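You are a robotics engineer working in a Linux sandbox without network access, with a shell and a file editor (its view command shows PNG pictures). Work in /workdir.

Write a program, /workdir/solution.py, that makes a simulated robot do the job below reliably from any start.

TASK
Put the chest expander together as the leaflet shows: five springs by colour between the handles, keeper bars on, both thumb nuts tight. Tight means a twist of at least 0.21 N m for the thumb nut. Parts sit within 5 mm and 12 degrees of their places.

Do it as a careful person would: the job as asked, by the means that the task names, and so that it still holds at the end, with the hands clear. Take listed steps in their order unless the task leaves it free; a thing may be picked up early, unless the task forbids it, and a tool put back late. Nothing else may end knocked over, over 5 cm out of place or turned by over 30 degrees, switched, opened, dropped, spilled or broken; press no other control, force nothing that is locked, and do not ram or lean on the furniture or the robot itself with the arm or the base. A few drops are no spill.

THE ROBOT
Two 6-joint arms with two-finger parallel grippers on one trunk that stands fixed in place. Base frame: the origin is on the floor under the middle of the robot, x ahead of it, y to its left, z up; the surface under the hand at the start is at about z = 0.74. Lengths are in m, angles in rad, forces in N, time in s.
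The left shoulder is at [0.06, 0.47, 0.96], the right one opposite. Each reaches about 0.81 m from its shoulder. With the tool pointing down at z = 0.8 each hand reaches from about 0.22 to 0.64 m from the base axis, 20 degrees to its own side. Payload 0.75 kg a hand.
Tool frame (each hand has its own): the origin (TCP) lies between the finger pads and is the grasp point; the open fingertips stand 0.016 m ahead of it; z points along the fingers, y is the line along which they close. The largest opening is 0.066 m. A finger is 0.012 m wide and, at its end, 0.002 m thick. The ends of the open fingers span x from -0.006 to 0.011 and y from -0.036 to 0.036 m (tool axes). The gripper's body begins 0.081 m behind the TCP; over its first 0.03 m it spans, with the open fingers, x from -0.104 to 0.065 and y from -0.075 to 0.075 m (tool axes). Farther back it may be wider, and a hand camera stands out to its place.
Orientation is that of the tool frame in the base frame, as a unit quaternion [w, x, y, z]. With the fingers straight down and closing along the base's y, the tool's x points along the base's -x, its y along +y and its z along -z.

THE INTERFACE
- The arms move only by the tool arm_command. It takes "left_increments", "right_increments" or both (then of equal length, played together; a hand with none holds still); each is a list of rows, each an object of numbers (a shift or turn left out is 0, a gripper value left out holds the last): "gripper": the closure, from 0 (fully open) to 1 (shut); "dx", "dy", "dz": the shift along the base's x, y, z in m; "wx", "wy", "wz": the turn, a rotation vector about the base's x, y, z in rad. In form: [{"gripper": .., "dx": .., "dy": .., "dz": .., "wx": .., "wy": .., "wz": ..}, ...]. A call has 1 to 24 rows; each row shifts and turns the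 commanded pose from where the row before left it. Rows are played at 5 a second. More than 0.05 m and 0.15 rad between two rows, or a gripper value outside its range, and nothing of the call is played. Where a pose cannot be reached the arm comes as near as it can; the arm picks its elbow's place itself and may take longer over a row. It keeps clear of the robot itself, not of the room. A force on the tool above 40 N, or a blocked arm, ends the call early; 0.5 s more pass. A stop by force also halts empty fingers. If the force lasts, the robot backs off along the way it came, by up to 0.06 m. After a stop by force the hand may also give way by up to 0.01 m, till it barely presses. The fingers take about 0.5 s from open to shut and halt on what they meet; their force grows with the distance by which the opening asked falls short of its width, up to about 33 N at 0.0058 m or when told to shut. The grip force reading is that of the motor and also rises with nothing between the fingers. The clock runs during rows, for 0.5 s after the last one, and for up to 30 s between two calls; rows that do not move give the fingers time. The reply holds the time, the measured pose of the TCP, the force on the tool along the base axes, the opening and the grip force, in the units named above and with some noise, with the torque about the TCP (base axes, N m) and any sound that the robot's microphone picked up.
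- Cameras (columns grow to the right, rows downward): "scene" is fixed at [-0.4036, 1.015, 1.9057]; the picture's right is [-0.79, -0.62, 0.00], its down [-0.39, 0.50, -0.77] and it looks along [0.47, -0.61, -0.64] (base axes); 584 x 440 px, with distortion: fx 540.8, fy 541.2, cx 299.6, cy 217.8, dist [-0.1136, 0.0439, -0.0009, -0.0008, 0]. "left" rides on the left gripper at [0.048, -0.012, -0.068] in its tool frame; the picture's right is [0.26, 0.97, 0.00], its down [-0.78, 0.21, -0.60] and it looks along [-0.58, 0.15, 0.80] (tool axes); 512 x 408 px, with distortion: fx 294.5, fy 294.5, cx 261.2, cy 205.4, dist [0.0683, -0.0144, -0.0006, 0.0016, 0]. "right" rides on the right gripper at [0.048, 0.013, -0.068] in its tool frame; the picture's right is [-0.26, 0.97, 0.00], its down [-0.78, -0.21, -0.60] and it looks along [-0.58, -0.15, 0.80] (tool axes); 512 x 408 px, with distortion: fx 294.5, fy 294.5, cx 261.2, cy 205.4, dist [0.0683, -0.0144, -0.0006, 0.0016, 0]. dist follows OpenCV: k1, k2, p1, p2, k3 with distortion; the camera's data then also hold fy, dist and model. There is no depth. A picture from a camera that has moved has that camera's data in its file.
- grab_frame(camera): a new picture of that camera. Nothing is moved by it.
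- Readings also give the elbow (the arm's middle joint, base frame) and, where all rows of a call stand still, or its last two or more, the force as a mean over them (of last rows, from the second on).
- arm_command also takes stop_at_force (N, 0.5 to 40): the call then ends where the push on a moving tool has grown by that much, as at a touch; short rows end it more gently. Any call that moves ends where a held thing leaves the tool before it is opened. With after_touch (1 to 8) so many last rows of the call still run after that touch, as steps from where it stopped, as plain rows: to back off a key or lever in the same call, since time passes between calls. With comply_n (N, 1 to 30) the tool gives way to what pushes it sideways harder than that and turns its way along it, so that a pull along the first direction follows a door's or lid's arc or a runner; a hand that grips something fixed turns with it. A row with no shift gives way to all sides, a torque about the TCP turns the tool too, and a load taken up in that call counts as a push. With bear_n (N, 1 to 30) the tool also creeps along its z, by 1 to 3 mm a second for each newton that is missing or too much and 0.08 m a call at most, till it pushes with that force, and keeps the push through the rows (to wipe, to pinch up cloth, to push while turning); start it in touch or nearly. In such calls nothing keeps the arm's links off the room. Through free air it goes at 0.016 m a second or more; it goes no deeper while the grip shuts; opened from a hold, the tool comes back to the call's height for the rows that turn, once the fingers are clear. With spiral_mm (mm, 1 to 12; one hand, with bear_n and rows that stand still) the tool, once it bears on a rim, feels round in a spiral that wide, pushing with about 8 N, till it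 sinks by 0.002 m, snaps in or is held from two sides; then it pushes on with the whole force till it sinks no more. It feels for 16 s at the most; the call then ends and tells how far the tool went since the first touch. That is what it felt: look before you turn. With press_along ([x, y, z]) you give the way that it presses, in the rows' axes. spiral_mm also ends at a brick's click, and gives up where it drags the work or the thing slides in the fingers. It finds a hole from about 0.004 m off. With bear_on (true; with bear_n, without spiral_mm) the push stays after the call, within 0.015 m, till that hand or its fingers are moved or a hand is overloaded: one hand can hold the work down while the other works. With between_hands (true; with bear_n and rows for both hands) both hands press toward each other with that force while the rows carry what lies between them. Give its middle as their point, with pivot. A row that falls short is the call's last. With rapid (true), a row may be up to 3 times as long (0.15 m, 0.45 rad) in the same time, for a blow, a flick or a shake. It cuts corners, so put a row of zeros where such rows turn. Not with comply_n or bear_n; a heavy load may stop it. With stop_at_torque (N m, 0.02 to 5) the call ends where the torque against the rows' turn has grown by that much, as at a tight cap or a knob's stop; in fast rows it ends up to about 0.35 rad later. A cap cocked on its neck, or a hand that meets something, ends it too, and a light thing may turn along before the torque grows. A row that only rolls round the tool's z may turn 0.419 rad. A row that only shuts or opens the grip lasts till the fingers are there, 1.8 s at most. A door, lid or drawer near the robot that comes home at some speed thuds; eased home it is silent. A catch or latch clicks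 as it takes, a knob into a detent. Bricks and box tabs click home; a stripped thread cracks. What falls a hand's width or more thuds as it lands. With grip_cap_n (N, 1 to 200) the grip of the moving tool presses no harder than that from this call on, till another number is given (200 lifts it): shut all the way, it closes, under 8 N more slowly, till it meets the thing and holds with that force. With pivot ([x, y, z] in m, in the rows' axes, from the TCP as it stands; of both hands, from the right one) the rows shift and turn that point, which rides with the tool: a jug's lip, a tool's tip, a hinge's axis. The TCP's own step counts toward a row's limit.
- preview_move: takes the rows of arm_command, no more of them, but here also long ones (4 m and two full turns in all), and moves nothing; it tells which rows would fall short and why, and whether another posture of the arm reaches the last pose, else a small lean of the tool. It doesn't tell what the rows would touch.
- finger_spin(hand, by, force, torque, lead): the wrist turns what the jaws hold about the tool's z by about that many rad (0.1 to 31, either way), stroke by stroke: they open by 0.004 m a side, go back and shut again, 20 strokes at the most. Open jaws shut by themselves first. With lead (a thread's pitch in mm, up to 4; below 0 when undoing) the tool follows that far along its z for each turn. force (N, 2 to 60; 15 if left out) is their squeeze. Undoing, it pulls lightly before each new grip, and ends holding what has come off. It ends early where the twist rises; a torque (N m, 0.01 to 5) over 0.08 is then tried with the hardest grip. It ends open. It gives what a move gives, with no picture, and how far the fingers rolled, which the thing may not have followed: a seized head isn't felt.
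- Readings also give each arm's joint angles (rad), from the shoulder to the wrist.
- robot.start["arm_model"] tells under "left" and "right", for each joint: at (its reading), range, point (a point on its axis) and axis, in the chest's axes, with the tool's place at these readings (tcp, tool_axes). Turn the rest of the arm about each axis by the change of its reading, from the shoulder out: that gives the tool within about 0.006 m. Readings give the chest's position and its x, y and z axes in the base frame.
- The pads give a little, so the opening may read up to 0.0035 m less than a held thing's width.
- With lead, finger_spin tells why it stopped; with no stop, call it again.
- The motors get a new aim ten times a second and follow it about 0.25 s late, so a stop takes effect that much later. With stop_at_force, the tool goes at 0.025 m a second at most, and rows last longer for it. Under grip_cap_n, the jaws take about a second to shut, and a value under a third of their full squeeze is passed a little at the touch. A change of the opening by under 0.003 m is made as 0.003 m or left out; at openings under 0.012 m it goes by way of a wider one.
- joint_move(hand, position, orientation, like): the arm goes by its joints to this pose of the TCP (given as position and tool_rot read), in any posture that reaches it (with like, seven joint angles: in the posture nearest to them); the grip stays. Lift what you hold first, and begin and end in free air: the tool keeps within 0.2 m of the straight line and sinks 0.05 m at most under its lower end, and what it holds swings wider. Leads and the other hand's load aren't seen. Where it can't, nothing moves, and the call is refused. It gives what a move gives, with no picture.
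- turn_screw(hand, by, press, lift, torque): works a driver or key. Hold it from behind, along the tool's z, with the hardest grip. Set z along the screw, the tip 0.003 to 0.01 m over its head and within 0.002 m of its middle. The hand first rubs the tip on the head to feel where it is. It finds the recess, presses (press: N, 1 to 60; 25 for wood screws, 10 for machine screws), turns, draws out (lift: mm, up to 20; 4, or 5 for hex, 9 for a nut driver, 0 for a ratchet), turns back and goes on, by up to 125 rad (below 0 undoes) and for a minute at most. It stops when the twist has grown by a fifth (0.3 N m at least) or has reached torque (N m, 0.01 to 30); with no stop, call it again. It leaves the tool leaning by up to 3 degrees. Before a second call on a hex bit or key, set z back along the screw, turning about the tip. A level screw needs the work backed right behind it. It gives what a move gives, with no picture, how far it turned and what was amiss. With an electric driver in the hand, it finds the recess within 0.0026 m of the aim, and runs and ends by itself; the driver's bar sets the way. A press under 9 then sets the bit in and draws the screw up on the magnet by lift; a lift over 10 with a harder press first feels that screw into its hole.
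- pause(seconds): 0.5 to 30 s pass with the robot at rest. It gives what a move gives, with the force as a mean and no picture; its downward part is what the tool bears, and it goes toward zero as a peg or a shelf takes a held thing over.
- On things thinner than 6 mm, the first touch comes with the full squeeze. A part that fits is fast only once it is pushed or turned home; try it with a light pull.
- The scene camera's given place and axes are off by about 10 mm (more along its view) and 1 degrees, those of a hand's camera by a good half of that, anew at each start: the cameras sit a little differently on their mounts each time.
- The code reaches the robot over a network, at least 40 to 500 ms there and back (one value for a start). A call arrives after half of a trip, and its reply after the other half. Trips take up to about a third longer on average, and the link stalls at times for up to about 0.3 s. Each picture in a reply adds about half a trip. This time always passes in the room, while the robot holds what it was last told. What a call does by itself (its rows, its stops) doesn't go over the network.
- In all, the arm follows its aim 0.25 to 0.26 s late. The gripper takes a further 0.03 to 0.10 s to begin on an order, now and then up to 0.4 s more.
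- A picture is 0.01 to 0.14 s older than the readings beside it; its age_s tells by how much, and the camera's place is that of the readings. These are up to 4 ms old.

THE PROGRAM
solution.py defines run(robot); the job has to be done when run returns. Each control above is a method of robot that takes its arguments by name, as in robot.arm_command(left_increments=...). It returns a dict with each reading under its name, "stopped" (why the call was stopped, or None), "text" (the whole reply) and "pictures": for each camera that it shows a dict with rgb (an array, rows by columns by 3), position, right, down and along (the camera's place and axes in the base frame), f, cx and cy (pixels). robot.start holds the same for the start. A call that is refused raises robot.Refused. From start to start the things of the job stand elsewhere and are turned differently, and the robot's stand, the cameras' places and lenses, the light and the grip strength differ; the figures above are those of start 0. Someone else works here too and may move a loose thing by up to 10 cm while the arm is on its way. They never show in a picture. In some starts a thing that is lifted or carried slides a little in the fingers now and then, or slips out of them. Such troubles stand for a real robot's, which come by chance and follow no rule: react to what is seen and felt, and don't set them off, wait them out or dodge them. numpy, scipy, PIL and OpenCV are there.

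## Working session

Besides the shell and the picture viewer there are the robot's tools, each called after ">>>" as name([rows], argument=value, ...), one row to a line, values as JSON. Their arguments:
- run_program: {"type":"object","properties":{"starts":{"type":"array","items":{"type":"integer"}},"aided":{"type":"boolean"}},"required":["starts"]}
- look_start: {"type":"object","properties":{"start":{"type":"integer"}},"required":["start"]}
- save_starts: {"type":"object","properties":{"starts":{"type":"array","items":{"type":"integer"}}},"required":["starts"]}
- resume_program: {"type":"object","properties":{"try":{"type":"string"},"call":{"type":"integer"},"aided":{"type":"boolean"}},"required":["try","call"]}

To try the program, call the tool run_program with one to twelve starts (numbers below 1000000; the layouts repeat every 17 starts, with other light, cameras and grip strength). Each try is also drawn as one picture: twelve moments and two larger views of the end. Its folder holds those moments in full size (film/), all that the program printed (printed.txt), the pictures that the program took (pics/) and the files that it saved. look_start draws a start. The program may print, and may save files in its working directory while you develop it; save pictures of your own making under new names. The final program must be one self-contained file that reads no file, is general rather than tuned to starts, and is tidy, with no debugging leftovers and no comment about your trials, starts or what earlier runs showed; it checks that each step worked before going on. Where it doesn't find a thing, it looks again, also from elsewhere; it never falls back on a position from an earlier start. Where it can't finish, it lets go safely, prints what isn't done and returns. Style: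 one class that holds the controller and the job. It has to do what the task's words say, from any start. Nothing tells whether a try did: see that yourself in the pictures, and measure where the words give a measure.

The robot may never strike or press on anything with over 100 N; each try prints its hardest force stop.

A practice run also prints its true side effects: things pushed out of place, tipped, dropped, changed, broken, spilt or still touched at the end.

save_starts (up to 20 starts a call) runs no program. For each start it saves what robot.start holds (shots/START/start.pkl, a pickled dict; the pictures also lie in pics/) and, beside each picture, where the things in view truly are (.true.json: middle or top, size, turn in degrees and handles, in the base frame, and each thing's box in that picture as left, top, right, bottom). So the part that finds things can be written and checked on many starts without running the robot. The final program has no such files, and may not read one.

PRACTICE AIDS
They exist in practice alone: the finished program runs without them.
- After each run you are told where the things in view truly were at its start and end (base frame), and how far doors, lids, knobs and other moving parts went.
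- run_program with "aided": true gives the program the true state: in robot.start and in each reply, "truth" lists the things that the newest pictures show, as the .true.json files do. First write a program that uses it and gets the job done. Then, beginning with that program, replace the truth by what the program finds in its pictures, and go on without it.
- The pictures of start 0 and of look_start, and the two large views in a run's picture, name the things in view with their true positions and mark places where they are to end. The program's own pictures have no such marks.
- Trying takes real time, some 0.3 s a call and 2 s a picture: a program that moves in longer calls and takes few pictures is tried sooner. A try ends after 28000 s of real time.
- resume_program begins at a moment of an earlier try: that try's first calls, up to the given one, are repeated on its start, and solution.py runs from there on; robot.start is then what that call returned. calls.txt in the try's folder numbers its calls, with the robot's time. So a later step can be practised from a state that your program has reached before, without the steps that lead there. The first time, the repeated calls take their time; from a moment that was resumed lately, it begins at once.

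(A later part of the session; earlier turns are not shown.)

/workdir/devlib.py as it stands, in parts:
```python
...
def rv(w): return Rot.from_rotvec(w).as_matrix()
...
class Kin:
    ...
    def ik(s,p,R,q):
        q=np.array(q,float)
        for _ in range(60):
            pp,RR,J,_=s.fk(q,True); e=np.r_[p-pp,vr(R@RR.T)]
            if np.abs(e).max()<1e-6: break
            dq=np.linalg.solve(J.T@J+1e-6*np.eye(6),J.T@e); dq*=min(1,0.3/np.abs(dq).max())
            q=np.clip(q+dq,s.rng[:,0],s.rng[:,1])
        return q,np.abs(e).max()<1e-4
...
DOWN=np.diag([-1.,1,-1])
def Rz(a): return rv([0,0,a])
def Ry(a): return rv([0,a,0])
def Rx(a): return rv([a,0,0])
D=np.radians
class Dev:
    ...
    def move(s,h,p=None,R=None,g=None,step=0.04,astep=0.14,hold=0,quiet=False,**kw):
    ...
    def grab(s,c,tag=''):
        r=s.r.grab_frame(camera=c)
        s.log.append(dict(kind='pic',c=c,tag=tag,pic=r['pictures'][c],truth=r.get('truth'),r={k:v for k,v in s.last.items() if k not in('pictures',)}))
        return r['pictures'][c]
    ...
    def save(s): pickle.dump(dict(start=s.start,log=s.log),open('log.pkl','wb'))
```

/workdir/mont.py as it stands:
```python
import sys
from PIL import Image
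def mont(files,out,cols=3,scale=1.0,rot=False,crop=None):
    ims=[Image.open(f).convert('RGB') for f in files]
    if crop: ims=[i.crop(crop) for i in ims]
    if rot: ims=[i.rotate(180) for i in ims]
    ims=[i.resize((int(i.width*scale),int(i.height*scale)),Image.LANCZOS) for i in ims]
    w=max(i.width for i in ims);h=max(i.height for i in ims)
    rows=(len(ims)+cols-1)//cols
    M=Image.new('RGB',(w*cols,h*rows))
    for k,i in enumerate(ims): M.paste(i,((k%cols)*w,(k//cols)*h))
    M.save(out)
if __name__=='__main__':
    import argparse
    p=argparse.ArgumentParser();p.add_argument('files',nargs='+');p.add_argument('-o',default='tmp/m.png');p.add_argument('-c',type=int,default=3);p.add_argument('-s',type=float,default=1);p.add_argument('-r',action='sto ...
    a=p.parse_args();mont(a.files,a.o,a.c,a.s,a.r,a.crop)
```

View /workdir/tmp/a.png

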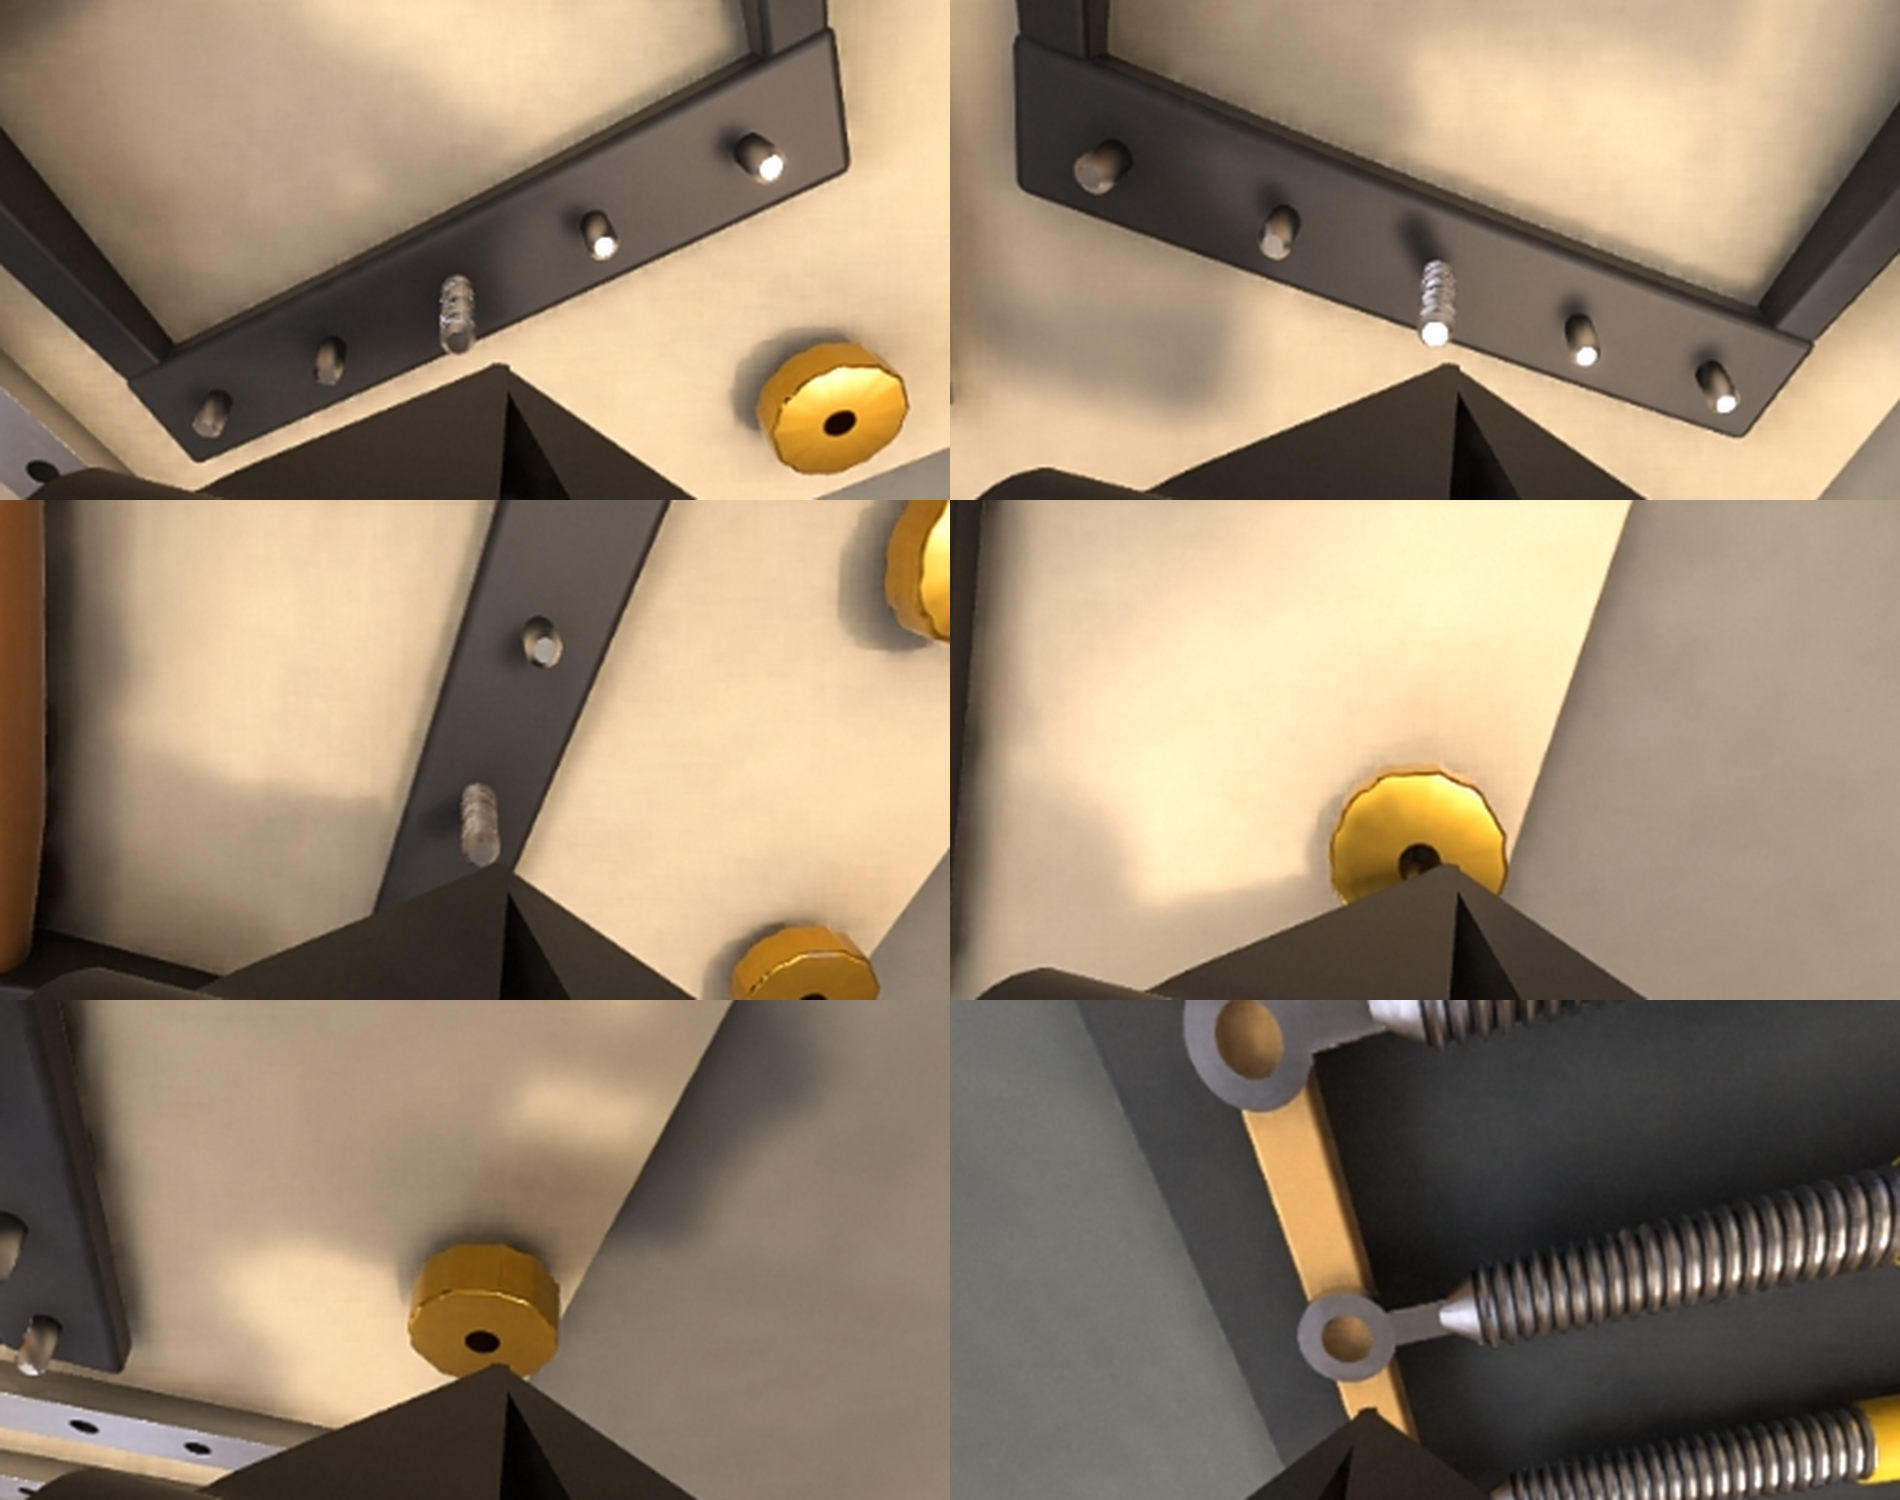

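```bash
cd /workdir; cat devlib.py > solution.py; cat >> solution.py <<'E'
def run(robot):
    d=Dev(robot)
    T=robot.start['truth']
    get=lambda n:[np.array(t['centre']) for t in T if n in t['name']]
    rng=np.random.default_rng(1)
    d.move('right',[0.35,-0.35,0.98],DOWN); d.move('left',[0.35,0.3,0.98],DOWN)
    H=get('handle'); K=get('keeper'); S=get('expander spring')[:5]
    for h,targets in (('left',[H[0],H[1],H[1],(K[0]+H[1])/2,K[0]]),('right',S)):
        n=0; yaws=np.r_[np.linspace(0,100,7),np.linspace(100,-100,14),np.linspace(-100,0,7)]
        for yaw in yaws:
            for tr in range(30):
                t=targets[rng.integers(len(targets))]
                R=Rx(D(rng.uniform(-10,10)))@Rz(D(yaw))@Ry(D(rng.uniform(-25,25)))@DOWN
                dist=rng.uniform(0.17,0.3)
                sg=1 if h=='left' else -1
                Rc=np.array([[0.256*sg,0.967,0],[-0.776,0.206*sg,-0.597],[-0.577,0.153*sg,0.802]]).T
                ray=Rc@np.array([0,-80/294.5,1]); ray/=np.linalg.norm(ray)
                p=t-R@(ray*dist+np.array([0.048,-0.0125*sg,-0.0686]))
                q,ok=d.k[h].ik(p,R,d.qc[h])
                if ok and q[2]>0.6 and p[2]>0.84 and q[4]>0.4 and p[0]<0.6 and abs(q[5])<2.8:
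                    if d.move(h,p,R,quiet=True) is None: continue
                    d.grab(h,'v'); n+=1
                    if n%7==0:
                        for w in ([0,0,0.1],[0,0,-0.1],[0.08,0,0],[-0.08,0,0],[0,0.08,0],[0,-0.08,0]):
                            if d.move(h,p,rv(w)@R,quiet=True) is not None:
                                d.move(h,p,R,quiet=True); d.grab(h,'rep')
                    break
        d.move(h,[0.42,0.3*sg,0.88],DOWN)
        for g in (0,0.15,0.3,0.45,0.6,0.7,0.8,1):
            d.move(h,g=g,hold=2); d.grab(h,'finger')
        d.move(h,[0.35,0.35*sg,0.98],DOWN,g=0)
    d.save()
E
```

```text
(no output)
```

>>> run_program(starts=[0,2], aided=true)

```text
start 0: the program ran to its end; ended at 362 s after 294 calls; force stops 0; side effects: none; picture: runs/004_start0/film.png
truly, at the start (base frame, m): expander handle middle [0.5, 0.074, 0.756], turned -95.0 degrees; expander handle middle [0.44, 0.247, 0.764], turned 82.0 degrees; yellow expander spring middle [0.476, -0.382, 0.759], turned -8.0 degrees; blue expander spring middle [0.482, -0.341, 0.759], turned -8.0 degrees; red expander spring middle [0.458, -0.507, 0.759], turned -8.0 degrees; blue expander spring middle [0.464, -0.465, 0.759], turned -8.0 degrees; yellow expander spring middle [0.47, -0.424, 0.759], turned -8.0 degrees; keeper bar middle [0.548, 0.274, 0.752], turned -4.0 degrees; keeper bar middle [0.603, 0.271, 0.752], turned -4.0 degrees; thumb nut middle [0.394, 0.358, 0.755], turned -94.0 degrees; thumb nut middle [0.475, 0.368, 0.755], turned -136.0 degrees; expander parts board middle [0.488, 0.279, 0.744], turned -94.0 degrees; expander spring board middle [0.47, -0.424, 0.749], turned -98.0 degrees
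truly, at the end (base frame, m): expander handle middle [0.5, 0.074, 0.756], turned -95.0 degrees; expander handle middle [0.44, 0.247, 0.764], turned 82.0 degrees; yellow expander spring middle [0.476, -0.382, 0.759], turned -8.0 degrees; blue expander spring middle [0.482, -0.341, 0.759], turned -8.0 degrees; red expander spring middle [0.458, -0.507, 0.759], turned -8.0 degrees; blue expander spring middle [0.464, -0.465, 0.759], turned -8.0 degrees; yellow expander spring middle [0.47, -0.424, 0.759], turned -8.0 degrees; keeper bar middle [0.548, 0.274, 0.752], turned -4.0 degrees; keeper bar middle [0.603, 0.271, 0.752], turned -4.0 degrees; thumb nut middle [0.394, 0.358, 0.755], turned -94.0 degrees; thumb nut middle [0.475, 0.368, 0.755], turned -136.0 degrees; expander spring board middle [0.47, -0.424, 0.749], turned -98.0 degrees; expander parts board middle [0.488, 0.279, 0.744], turned -94.0 degrees
 0.0 t 159.7
left cmd [0.42 0.3  0.88] err mm [-3.8  0.2  2.2] dq mrad [ -3. -14.  15.  16.  -2.  -9.] F [-7.7, 3.5, -0.1] w 0.066 0.1 t 161.3
left cmd [0.42 0.3  0.88] err mm [-3.4  0.1  2.1] dq mrad [ -3. -13.  13.  16.  -2.  -9.] F [-7.1, 3.3, 0.3] w 0.056 0.2 t 164.2
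left cmd [0.42 0.3  0.88] err mm [-3.1  0.   2.2] dq mrad [ -3. -13.  11.  16.  -2.  -9.] F [-4.7, 0.8, 0.9] w 0.046 0.0 t 166.8
left cmd [0.42 0.3  0.88] err mm [-2.9  0.   2.2] dq mrad [ -3. -13.  11.  16.  -2.  -9.] F [-3.5, 1.9, 1.4] w 0.036 0.1 t 169.5
left cmd [0.42 0.3  0.88] err mm [-2.7  0.   2.2] dq mrad [ -3. -13.  11.  16.  -2.  -9.] F [-5.1, 1.6, 1.1] w 0.026 0.1 t 172.3
left cmd [0.42 0.3  0.88] err mm [-2.5 -0.1  2.2] dq mrad [ -3. -11.   9.  16.  -2.  -9.] F [-4.1, 1.8, 1.4] w 0.02 0.0 t 175.0
left cmd [0.42 0.3  0.88] err mm [-2.3 -0.1  2.2] dq mrad [ -3. -11.   9.  16.  -2.  -9.] F [-4.6, 1.6, 2.2] w 0.0128 0.1 t 177.5
left cmd [0.42 0.3  0.88] err mm [-2.1 -0.1  2.1] dq mrad [ -3. -11.   9.  16.  -2.  -9.] F [-2.8, 1.0, 0.5] w 0.0 25.1 t 180.2
left cmd [0.35 0.35 0.98] err mm [ 2.3 -4.4  4.2] dq mrad [  2.   9. -24.  14.  16.  -2.] F [6.8, -3.5, 1.5] w 0.066 0.1 t 182.7
right cmd [ 0.42 -0.3   0.88] err mm [-3.7 -2.4  4.2] dq mrad [-10. -18.  14.  19.   6. -26.] F [-4.5, -1.8, 0.9] w 0.066 0.1 t 338.5
right cmd [ 0.42 -0.3   0.88] err mm [-3.2 -2.8  3.7] dq mrad [-10. -16.  14.  16.   5. -19.] F [-3.5, -2.3, 2.0] w 0.066 0.1 t 340.1
right cmd [ 0.42 -0.3   0.88] err mm [-2.3 -3.   3.3] dq mrad [-10. -16.  14.  12.   1. -18.] F [-0.4, -0.7, 1.1] w 0.056 0.1 t 342.8
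right cmd [ 0.42 -0.3   0.88] err mm [-2.6 -2.5  3.2] dq mrad [ -8. -16.  14.  14.   1. -18.] F [-1.4, -1.1, 1.5] w 0.046 0.0 t 345.5
right cmd [ 0.42 -0.3   0.88] err mm [-2.  -2.7  3. ] dq mrad [ -8. -16.  14.  10.  -2. -16.] F [-0.2, -0.7, 2.0] w 0.036 0.0 t 348.1
right cmd [ 0.42 -0.3   0.88] err mm [-2.3 -2.3  3. ] dq mrad [ -8. -16.  14.  14.  -2. -16.] F [0.9, 0.9, 0.7] w 0.026 0.1 t 350.7
right cmd [ 0.42 -0.3   0.88] err mm [-2.1 -2.8  2.8] dq mrad [ -8. -16.  16.  10.  -2. -16.] F [2.8, -0.5, 1.2] w 0.02 0.0 t 353.6
right cmd [ 0.42 -0.3   0.88] err mm [-2.5 -2.3  2.7] dq mrad [ -8. -16.  16.  12.  -2. -16.] F [1.2, 0.1, 0.3] w 0.0128 0.0 t 356.4
right cmd [ 0.42 -0.3   0.88] err mm [-2.4 -2.9  2.5] dq mrad [ -8. -16.  16.  10.  -2. -14.] F [0.2, -0.9, 0.6] w 0.0 25.8 t 359.1
right cmd [ 0.35 -0.35  0.98] err mm [-2.5  1.7  0.4] dq mrad [ 1. -5.  4. 12.  1. -4.] F [7.4, 3.8, 1.3] w 0.0656 0.1 t 361.9

start 2: the program ran to its end; ended at 250 s after 294 calls; force stops 0; side effects: none; picture: runs/004_start2/film.png
truly, at the start (base frame, m): expander handle middle [0.535, 0.179, 0.756], turned -81.0 degrees; expander handle middle [0.485, 0.354, 0.764], turned 91.0 degrees; yellow expander spring middle [0.513, -0.278, 0.759], turned 7.0 degrees; blue expander spring middle [0.509, -0.236, 0.759], turned 7.0 degrees; red expander spring middle [0.528, -0.403, 0.759], turned 7.0 degrees; blue expander spring middle [0.523, -0.362, 0.759], turned 7.0 degrees; yellow expander spring middle [0.518, -0.32, 0.759], turned 7.0 degrees; keeper bar middle [0.605, 0.39, 0.752], turned 1.0 degrees; keeper bar middle [0.66, 0.391, 0.752], turned 1.0 degrees; thumb nut middle [0.444, 0.461, 0.755], turned -89.0 degrees; thumb nut middle [0.519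, 0.461, 0.755], turned -89.0 degrees; expander spring board middle [0.518, -0.32, 0.749], turned -83.0 degrees; expander parts board middle [0.545, 0.39, 0.744], turned -89.0 degrees
truly, at the end (base frame, m): expander handle middle [0.535, 0.179, 0.756], turned -81.0 degrees; expander handle middle [0.485, 0.354, 0.764], turned 91.0 degrees; yellow expander spring middle [0.513, -0.278, 0.759], turned 7.0 degrees; blue expander spring middle [0.509, -0.236, 0.759], turned 7.0 degrees; red expander spring middle [0.528, -0.403, 0.759], turned 7.0 degrees; blue expander spring middle [0.523, -0.362, 0.759], turned 7.0 degrees; yellow expander spring middle [0.518, -0.32, 0.759], turned 7.0 degrees; keeper bar middle [0.605, 0.39, 0.752], turned 1.0 degrees; keeper bar middle [0.66, 0.391, 0.752], turned 1.0 degrees; thumb nut middle [0.444, 0.461, 0.755], turned -89.0 degrees; thumb nut middle [0.519, 0.461, 0.755], turned -89.0 degrees; expander spring board middle [0.518, -0.32, 0.749], turned -83.0 degrees; expander parts board middle [0.545, 0.39, 0.744], turned -89.0 degrees
 2.9, -0.3] w 0.0659 0.0 t 110.8
left cmd [0.42 0.3  0.88] err mm [-4.   1.2 -1. ] dq mrad [ -1. -11.  22.   7. -13.  -5.] F [-8.2, 3.0, -0.2] w 0.0659 0.1 t 112.2
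left cmd [0.42 0.3  0.88] err mm [-3.5  1.9 -0.8] dq mrad [ -5. -11.  20.   9. -11.  -9.] F [-5.5, 1.1, -0.1] w 0.0562 0.0 t 113.9
left cmd [0.42 0.3  0.88] err mm [-3.4  1.6 -0.7] dq mrad [ -5.  -9.  20.  10. -11.  -9.] F [-6.4, 3.3, 1.0] w 0.0461 0.0 t 115.8
left cmd [0.42 0.3  0.88] err mm [-3.4  1.4 -0.9] dq mrad [ -5.  -9.  18.  12. -11. -11.] F [-7.5, 2.6, 0.4] w 0.036 0.0 t 117.4
left cmd [0.42 0.3  0.88] err mm [-2.6  2.9 -0.8] dq mrad [-5. -9. 18.  3. -9. -9.] F [-5.4, 2.8, -0.1] w 0.0259 0.1 t 119.0
left cmd [0.42 0.3  0.88] err mm [-2.6  2.6 -0.8] dq mrad [-5. -9. 16.  3. -9. -9.] F [-6.2, 2.0, 0.7] w 0.0202 0.1 t 120.8
left cmd [0.42 0.3  0.88] err mm [-2.6  2.1 -0.7] dq mrad [-5. -9. 16.  5. -9. -9.] F [-4.1, 2.2, 1.3] w 0.013 0.1 t 122.6
left cmd [0.42 0.3  0.88] err mm [-2.6  1.8 -0.6] dq mrad [-5. -9. 16.  9. -9. -9.] F [-5.4, 1.3, -0.2] w 0.0 26.6 t 124.5
left cmd [0.35 0.35 0.98] err mm [ 0.9 -4.2 -1.5] dq mrad [ 8. 11. -6.  5. -4.  7.] F [7.7, -4.9, 1.0] w 0.0659 0.0 t 126.3
right cmd [ 0.42 -0.3   0.88] err mm [-2.1 -2.6 -1.6] dq mrad [-13.  -0.   8.  21.  -1. -25.] F [10.6, 3.6, -2.5] w 0.0659 0.1 t 234.5
right cmd [ 0.42 -0.3   0.88] err mm [-3.  -3.3 -1.6] dq mrad [-12.  -6.  15.  19.  -4. -21.] F [9.9, 4.4, -1.9] w 0.0659 0.1 t 235.8
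right cmd [ 0.42 -0.3   0.88] err mm [-3.2 -4.2 -1.5] dq mrad [-12.  -6.  15.  14.  -1. -18.] F [4.3, 0.8, -2.3] w 0.0562 0.1 t 237.6
right cmd [ 0.42 -0.3   0.88] err mm [-2.7 -3.6 -1.3] dq mrad [-12.  -7.  16.  16.  -6. -18.] F [8.7, 3.6, -2.6] w 0.0461 0.2 t 239.4
right cmd [ 0.42 -0.3   0.88] err mm [-3.5 -3.7 -1. ] dq mrad [-12.  -7.  16.  17.  -2. -18.] F [3.8, 1.7, -2.1] w 0.036 0.0 t 241.3
right cmd [ 0.42 -0.3   0.88] err mm [-3.4 -4.7 -0.9] dq mrad [-12.  -7.  16.  12.  -1. -12.] F [1.8, 0.1, -2.4] w 0.0259 0.1 t 243.1
right cmd [ 0.42 -0.3   0.88] err mm [-3.1 -3.6 -1.1] dq mrad [-12.  -7.  16.  14.  -4. -18.] F [3.6, 1.7, -1.8] w 0.0202 0.1 t 244.7
right cmd [ 0.42 -0.3   0.88] err mm [-3.3 -3.5 -1. ] dq mrad [-12.  -9.  16.  16.  -4. -18.] F [4.5, 1.6, -1.3] w 0.013 0.0 t 246.5
right cmd [ 0.42 -0.3   0.88] err mm [-3.6 -3.3 -0.9] dq mrad [-12.  -9.  16.  17.  -4. -18.] F [3.7, 1.2, -1.7] w 0.0 26.0 t 248.2
right cmd [ 0.35 -0.35  0.98] err mm [1.2 1.9 1.3] dq mrad [-5.  4. -8. 14.  1. -7.] F [7.8, 3.4, 0.6] w 0.0659 0.0 t 250.0
```

```bash
cd /workdir; P=runs/004_start0/pics; python3 mont.py $(ls $P/*left.png | sed -n '2~5p' | head -12) -c 4 -s 0.95 -o tmp/a.png
```

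```text
(no output)
```

View /workdir/tmp/a.png

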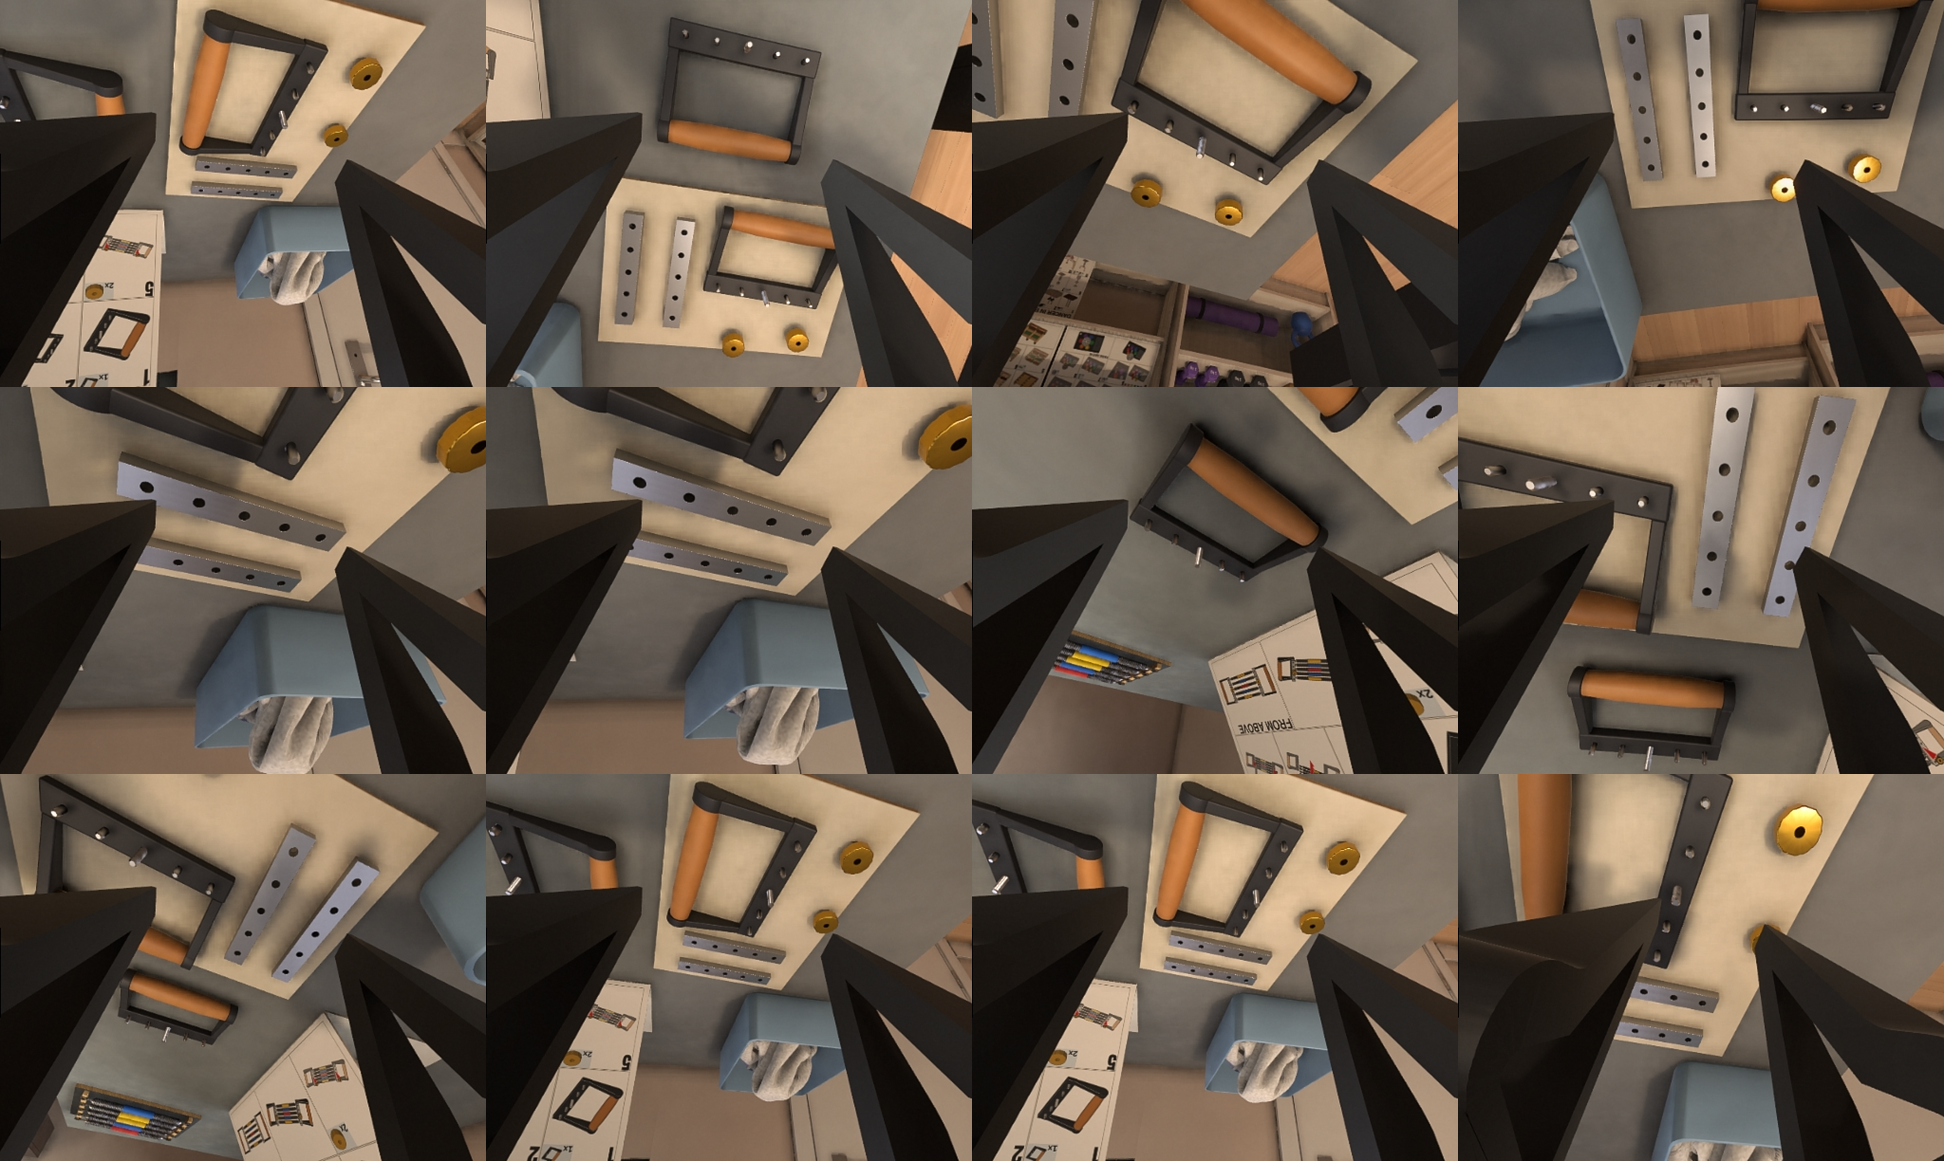

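```bash
cd /workdir; python3 - <<'E'
import pickle,numpy as np,cv2
L=pickle.load(open('runs/004_start2/log.pkl','rb'))
ims=[]
for h in('left','right'):
  F=[e for e in L['log'] if e['kind']=='pic' and e['tag']=='finger' and e['c']==h]
  for k in (0,3,6):
    e=F[k]; print(h,e['r'][h+'_grip_width'])
    im=(255*(e['pic']['rgb']/255.)**0.55).astype(np.uint8)
    im=cv2.resize(im,None,fx=1.25,fy=1.25,interpolation=cv2.INTER_CUBIC)
    for x in range(0,512,50):
        for y in range(0,408,50): cv2.circle(im,(int((x+.5)*1.25),int((y+.5)*1.25)),1,(255,0,0) if x%100 or y%100 else (0,255,0),-1)
    ims.append(im)
cv2.imwrite('tmp/a.png',np.vstack([np.hstack(ims[:3]),np.hstack(ims[3:])])[...,::-1])
E
```

```text
left 0.0659
left 0.036
left 0.013
right 0.0659
right 0.036
right 0.013
```

View /workdir/tmp/a.png

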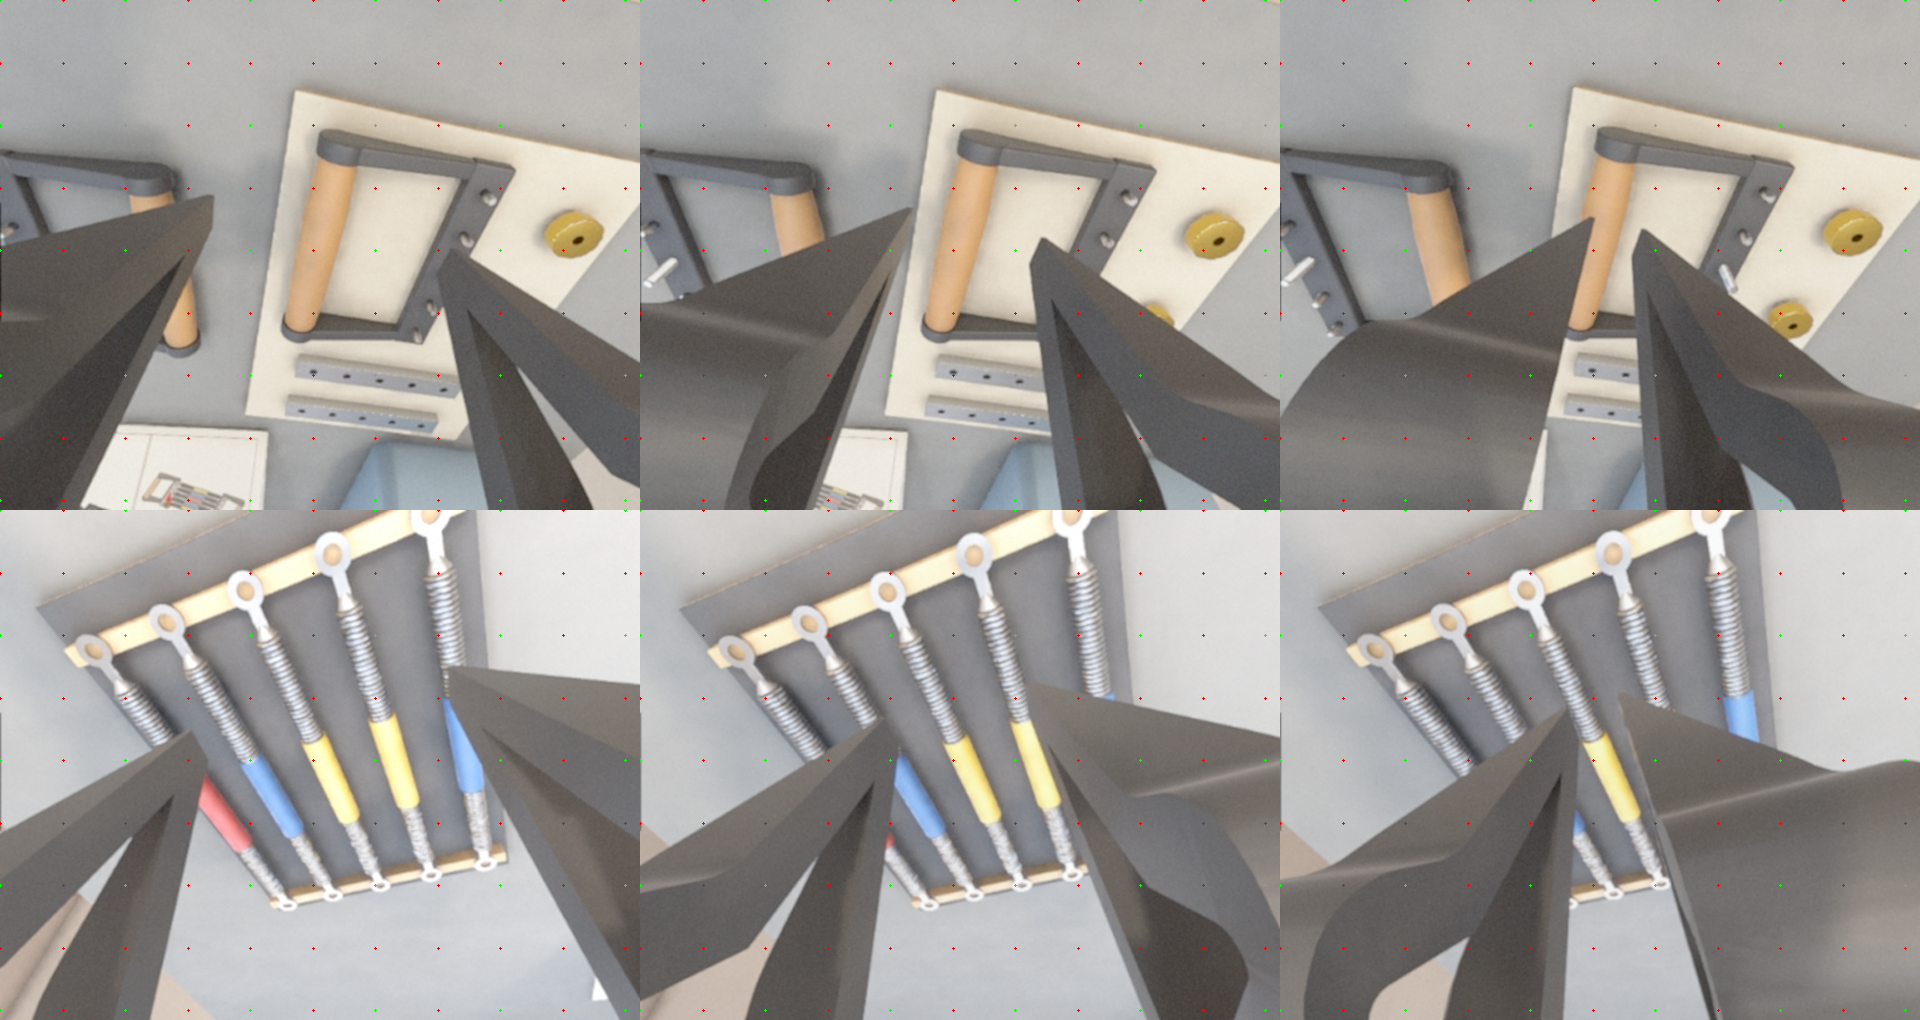

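```bash
cd /workdir; cat > vis0.py <<'E'
"""Offline parametric models + edge measurement (development only)."""
import numpy as np, cv2
from scipy.spatial import ConvexHull
from scipy.spatial.transform import Rotation as Rot
from types import SimpleNamespace as NS
def rv(w): return Rot.from_rotvec(w).as_matrix()
def vr(R): return Rot.from_matrix(R).as_rotvec()
def T_(R=None,p=(0,0,0)):
    T=np.eye(4); T[:3,3]=p
    if R is not None: T[:3,:3]=R
    return T
def inv(T): return T_(T[:3,:3].T,-T[:3,:3].T@T[:3,3])
def app(T,P): return np.asarray(P)@T[:3,:3].T+T[:3,3]
def planar(x,y,z,yaw): return T_(rv([0,0,yaw]),(x,y,z))
def dT(d): return T_(rv(d[3:]),d[:3])
def lT(T): return np.r_[T[:3,3],vr(T[:3,:3])]
def box(x0,x1,y0,y1,z0,z1): return np.array([[x,y,z] for x in(x0,x1) for y in(y0,y1) for z in(z0,z1)])
def bbox(x0,x1,y0,y1,z0,z1,b):
    return np.vstack([box(x0,x1,y0+b,y1-b,z0+b,z1-b),box(x0+b,x1-b,y0,y1,z0+b,z1-b),box(x0+b,x1-b,y0+b,y1-b,z0,z1)])
def lathe(axis,c,prof,n=24):
    a=np.arange(n)*2*np.pi/n; out=[]
    for t,r in prof:
        P=np.zeros((n,3)); P[:,axis]=t; P[:,(axis+1)%3]=r*np.cos(a); P[:,(axis+2)%3]=r*np.sin(a); out.append(P+c)
    return np.vstack(out)
PAR=dict(bx0=-12,bx1=12,by=70,bz=12,bb=0.8,gx=-85,gz=13,gr=13,gr0=11,gr1=12.4,gy=60,cr=13,cy0=60,cy1=72,ay0=60,ay1=69,az0=11,az1=18,az2=6,
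  pitch=28,pr=2.5,pz=22,pc=0.9,sr=3,sz=33,
  kx=70,ky=10,kz=9,kr=3.3,nr=13.8,nz=15,nz0=4,nh=3,
  sl=35,slr=7,cl=100,clr=6.7,ex=120,er=8,eh=4.2,et=1,nw=2.2,cone=107,
  fa=6,fb=-6,ft=1.5,fc=16,fct=18,fd=-14,fdt=18,fz=16)
def handle(p):
    p=NS(**p); S=[bbox(p.bx0,p.bx1,-p.by,p.by,0,p.bz,p.bb)]
    for s in(1,-1):
        S.append(lathe(1,[p.gx,0,p.gz],[(s*p.cy0,p.cr),(s*p.cy1,p.cr)]))
        S.append(np.array([[x,s*y,z] for y in(p.ay0,p.ay1) for x,z in((p.bx0+1,0.5),(p.bx0+1,p.az0),(p.gx+8,p.az1),(p.gx+8,p.az2))]))
    S.append(lathe(1,[p.gx,0,p.gz],[(-p.cy0,p.gr0),(-35,p.gr1),(0,p.gr),(35,p.gr1),(p.cy0,p.gr0)]))
    for k in(-2,-1,1,2): S.append(lathe(2,[0,k*p.pitch,0],[(p.bz,p.pr),(p.pz-1.5,p.pr),(p.pz,p.pr-p.pc)],16))
    S.append(lathe(2,[0,0,0],[(p.bz,p.sr),(p.sz-1,p.sr),(p.sz,p.sr-.8)],16))
    return S,[]
def keeper(p):
    p=NS(**p); return [box(-p.ky,p.ky,-p.kx,p.kx,0,p.kz)],[lathe(2,[0,k*p.pitch,0],[(p.kz,p.kr)],16) for k in range(-2,3)]
def nut(p):
    p=NS(**p); return [lathe(2,[0,0,0],[(p.nz0,p.nr),(p.nz,p.nr)])],[lathe(2,[0,0,0],[(p.nz,p.nh)],16)]
def spring(p):
    p=NS(**p); S=[lathe(0,[0,0,0],[(-p.sl,p.slr),(p.sl,p.slr)])]; C=[]
    for s in(1,-1):
        S.append(lathe(0,[0,0,0],[(s*p.sl,p.clr),(s*p.cl,p.clr),(s*p.cone,2.2)]))
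        S.append(lathe(2,[s*p.ex,0,0],[(-p.et,p.er),(p.et,p.er)]))
        S.append(box(s*p.cone,s*(p.ex-p.er+.4),-p.nw,p.nw,-p.et,p.et))
        C.append(lathe(2,[s*p.ex,0,0],[(p.et,p.eh)],16))
    return S,C
def finger(p,s):
    p=NS(**p)
    f=lambda z:(p.fz-z)/40
    V=[]
    for x0,x1,t,z in((p.fa,p.fc,p.fct,-22),(p.fb,p.fd,p.fdt,-60)):
        V+=[[x0,0,p.fz],[x0,s*p.ft,p.fz],[x0+(x1-x0)*f(z),0,z],[x0+(x1-x0)*f(z),s*(p.ft+(t-p.ft)*f(z)),z]]
    return [np.array(V)],[]
def boardm(p): return [box(-105,105,-145,145,0,8)],[]
class Model:
    def __init__(s,fn,par,spacing=2.0,crease=60):
        s.fn=fn; S,C=fn(par); rows=[]; s.planes=[]; off=0
        for si,V in enumerate(S):
            h=ConvexHull(V); eq=h.equations; s.planes.append(np.unique(eq.round(5),axis=0)*[1,1,1,1e-3])
            for i,nb in enumerate(h.neighbors):
                for k,j in enumerate(nb):
                    c=eq[i,:3]@eq[j,:3]
                    if j>i and c<0.9998:
                        a,b=np.delete(h.simplices[i],k); rows.append((a+off,b+off,eq[i,:3],eq[j,:3],c<np.cos(np.radians(crease)),si))
            off+=len(V)
        for ci,V in enumerate(C):
            for a in range(len(V)): rows.append((a+off,(a+1)%len(V)+off,np.array([0,0,1.]),np.array([0,0,1.]),True,100+ci))
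            off+=len(V)
        V=np.vstack(S+C); out=[]
        for a,b,n1,n2,sh,si in rows:
            L=np.linalg.norm(V[a]-V[b]); n=max(1,round(L/spacing))
            out+=[(a,b,(k+.5)/n,n1,n2,sh,L/n*1e-3,si) for k in range(n)]
        s.a,s.b,s.t,s.n1,s.n2,s.sharp,s.ds,s.sid=map(np.array,zip(*out))
        s.P=s.points(par); d=V[s.b]-V[s.a]; s.D=d/np.linalg.norm(d,axis=1)[:,None]
    def points(s,par):
        S,C=s.fn(par); V=np.vstack(S+C)*1e-3; return V[s.a]*(1-s.t[:,None])+V[s.b]*s.t[:,None]
    def facing(s,eye):
        v=eye-s.P; f1=(s.n1*v).sum(1)>0; f2=(s.n2*v).sum(1)>0
        return np.flatnonzero((f1!=f2)|(f1&s.sharp))
    def hides(s,eye,P,grow=-1.5e-4):
        d=P-eye; hit=np.zeros(len(P),bool)
        for pl in s.planes:
            num=-(pl[:,:3]@eye+pl[:,3]-grow); den=d@pl[:,:3].T
            t=num/np.where(np.abs(den)<1e-12,1e-12,den)
            t0=np.where(den<0,t,0).max(1); t1=np.where(den>=0,t,1).min(1)
            hit|=(np.maximum(t0,0)<np.minimum(t1,1))
        return hit
_maps={}
def view(pic):
    K=np.array([[pic['f'],0,pic['cx']],[0,pic['fy'],pic['cy']],[0,0,1]]); h,w=pic['rgb'].shape[:2]
    key=(pic['f'],w)
    if key not in _maps: _maps[key]=cv2.initUndistortRectifyMap(K,np.array(pic['dist']),None,K,(w,h),cv2.CV_32FC1)
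    mx,my=_maps[key]
    im=cv2.remap(pic['rgb'].astype(np.float32),mx,my,cv2.INTER_CUBIC,borderMode=cv2.BORDER_REPLICATE)
    ok=(mx>3)&(mx<w-4)&(my>2)&(my<h-3)
    b=cv2.GaussianBlur(im,(0,0),0.6)
    R=Rot.from_matrix(np.array([pic['right'],pic['down'],pic['along']]).T).as_matrix()
    return NS(K=K,im=im,ok=ok,gx=cv2.Scharr(b,-1,1,0)/32,gy=cv2.Scharr(b,-1,0,1)/32,T=T_(R,pic['position']))
def proj(v,Pc): return Pc[:,:2]/Pc[:,2:]*[v.K[0,0],v.K[1,1]]+v.K[:2,2]
def samples(v,items,k):
    """items: list of (model,T_cam_obj). visible samples of item k"""
    m,T=items[k]; idx=m.facing(inv(T)[:3,3]); Pc=app(T,m.P[idx]); g=Pc[:,2]>0.02; idx,Pc=idx[g],Pc[g]
    uv=proj(v,Pc); h,w=v.ok.shape; g=(uv[:,0]>2)&(uv[:,0]<w-3)&(uv[:,1]>2)&(uv[:,1]<h-3); idx,Pc,uv=idx[g],Pc[g],uv[g]
    g=v.ok[uv[:,1].round().astype(int),uv[:,0].round().astype(int)]; idx,Pc,uv=idx[g],Pc[g],uv[g]
    for m2,T2 in items:
        Ti=inv(T2); g=~m2.hides(Ti[:3,3],app(Ti,Pc)); idx,Pc,uv=idx[g],Pc[g],uv[g]
    t=proj(v,Pc+m.D[idx]@T[:3,:3].T*m.ds[idx,None])-uv; L=np.linalg.norm(t,axis=1)+1e-9
    return idx,Pc,uv,np.c_[-t[:,1],t[:,0]]/L[:,None],L
def profile(v,uv,n,R):
    s=np.arange(-R,R+.01,0.5); X=(uv[:,None,:]+s[None,:,None]*n[:,None,:]).astype(np.float32)
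    gx=cv2.remap(v.gx,X[...,0],X[...,1],cv2.INTER_CUBIC); gy=cv2.remap(v.gy,X[...,0],X[...,1],cv2.INTER_CUBIC)
    dn=np.linalg.norm(gx*n[:,0,None,None]+gy*n[:,1,None,None],axis=2); dt=np.linalg.norm(gy*n[:,0,None,None]-gx*n[:,1,None,None],axis=2)
    return s,dn,dt
def measure(v,uv,n,R,sig):
    s,dn,dt=profile(v,uv,n,R)
    c=dn[:,1:-1]; pk=(c>=dn[:,:-2])&(c>dn[:,2:])&(c>1.5*dt[:,1:-1])&(c>1.5)
    off=s[1:-1]+0.25*(dn[:,:-2]-dn[:,2:])/np.minimum(dn[:,:-2]-2*c+dn[:,2:],-1e-6)
    st=c/(c+8); sc=pk*st*np.exp(-0.5*(off/sig)**2); j=sc.argmax(1); i=np.arange(len(uv))
    return np.where(pk[i,j],off[i,j],0),(pk*st)[i,j]
def jac(v,Pc,n):
    """d(normal offset)/d(point in cam)"""
    z=Pc[:,2]; f=v.K[0,0]; return np.c_[n[:,0],n[:,1],-(n*Pc[:,:2]).sum(1)/z]*(f/z)[:,None]
def draw(v,items,scale=2,cols=None):
    im=cv2.resize(np.clip(v.im,0,255).astype(np.uint8),None,fx=scale,fy=scale,interpolation=cv2.INTER_CUBIC)
    for k in range(len(items)):
        _,_,uv,_,_=samples(v,items,k)
        for p in uv: im[int((p[1]+.5)*scale),int((p[0]+.5)*scale)]=(0,255,0)
    return im
E
cat > ffit.py <<'E'
import pickle,sys
from vis0 import *
from devlib import q2R
def mount0(h):
    sg=1 if h=='left' else -1
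    Rc=Rot.from_matrix(np.array([[0.256*sg,0.967,0],[-0.776,0.206*sg,-0.597],[-0.577,0.153*sg,0.802]]).T).as_matrix()
    return T_(Rc,[0.048,-0.0125*sg,-0.0686])
if __name__=='__main__':
  par=dict(PAR); groups=[]
  for run in ('004_start0','004_start2'):
    L=pickle.load(open(f'runs/{run}/log.pkl','rb'))
    for h in('left','right'):
        groups.append(dict(h=h,M=mount0(h),v=[(view(e['pic']),e['r'][h+'_grip_width']) for e in L['log'] if e['kind']=='pic' and e['tag']=='finger' and e['c']==h][:7]))
  for s in range(17):
    d=pickle.load(open(f'shots/{s}/start.pkl','rb'))
    for h in('left','right'): groups.append(dict(h=h,M=mount0(h),v=[(view(d['pictures'][h]),d[h+'_grip_width'])]))
  # tip corners by hand for a first guess
  ims=[]
  F={s:Model(lambda p,s=s:finger(p,s),par,1.0) for s in(1,-1)}
  for g in groups[:4]:
    v,w=g['v'][0]; ims.append(draw(v,[(F[s],inv(g['M'])@T_(p=(0,s*w/2,0))) for s in(1,-1)],1))
  cv2.imwrite('tmp/a.png',np.hstack(ims)[...,::-1])
  pickle.dump(groups,open('tmp/groups.pkl','wb'))
E
python3 ffit.py
```

```text
(no output)
```

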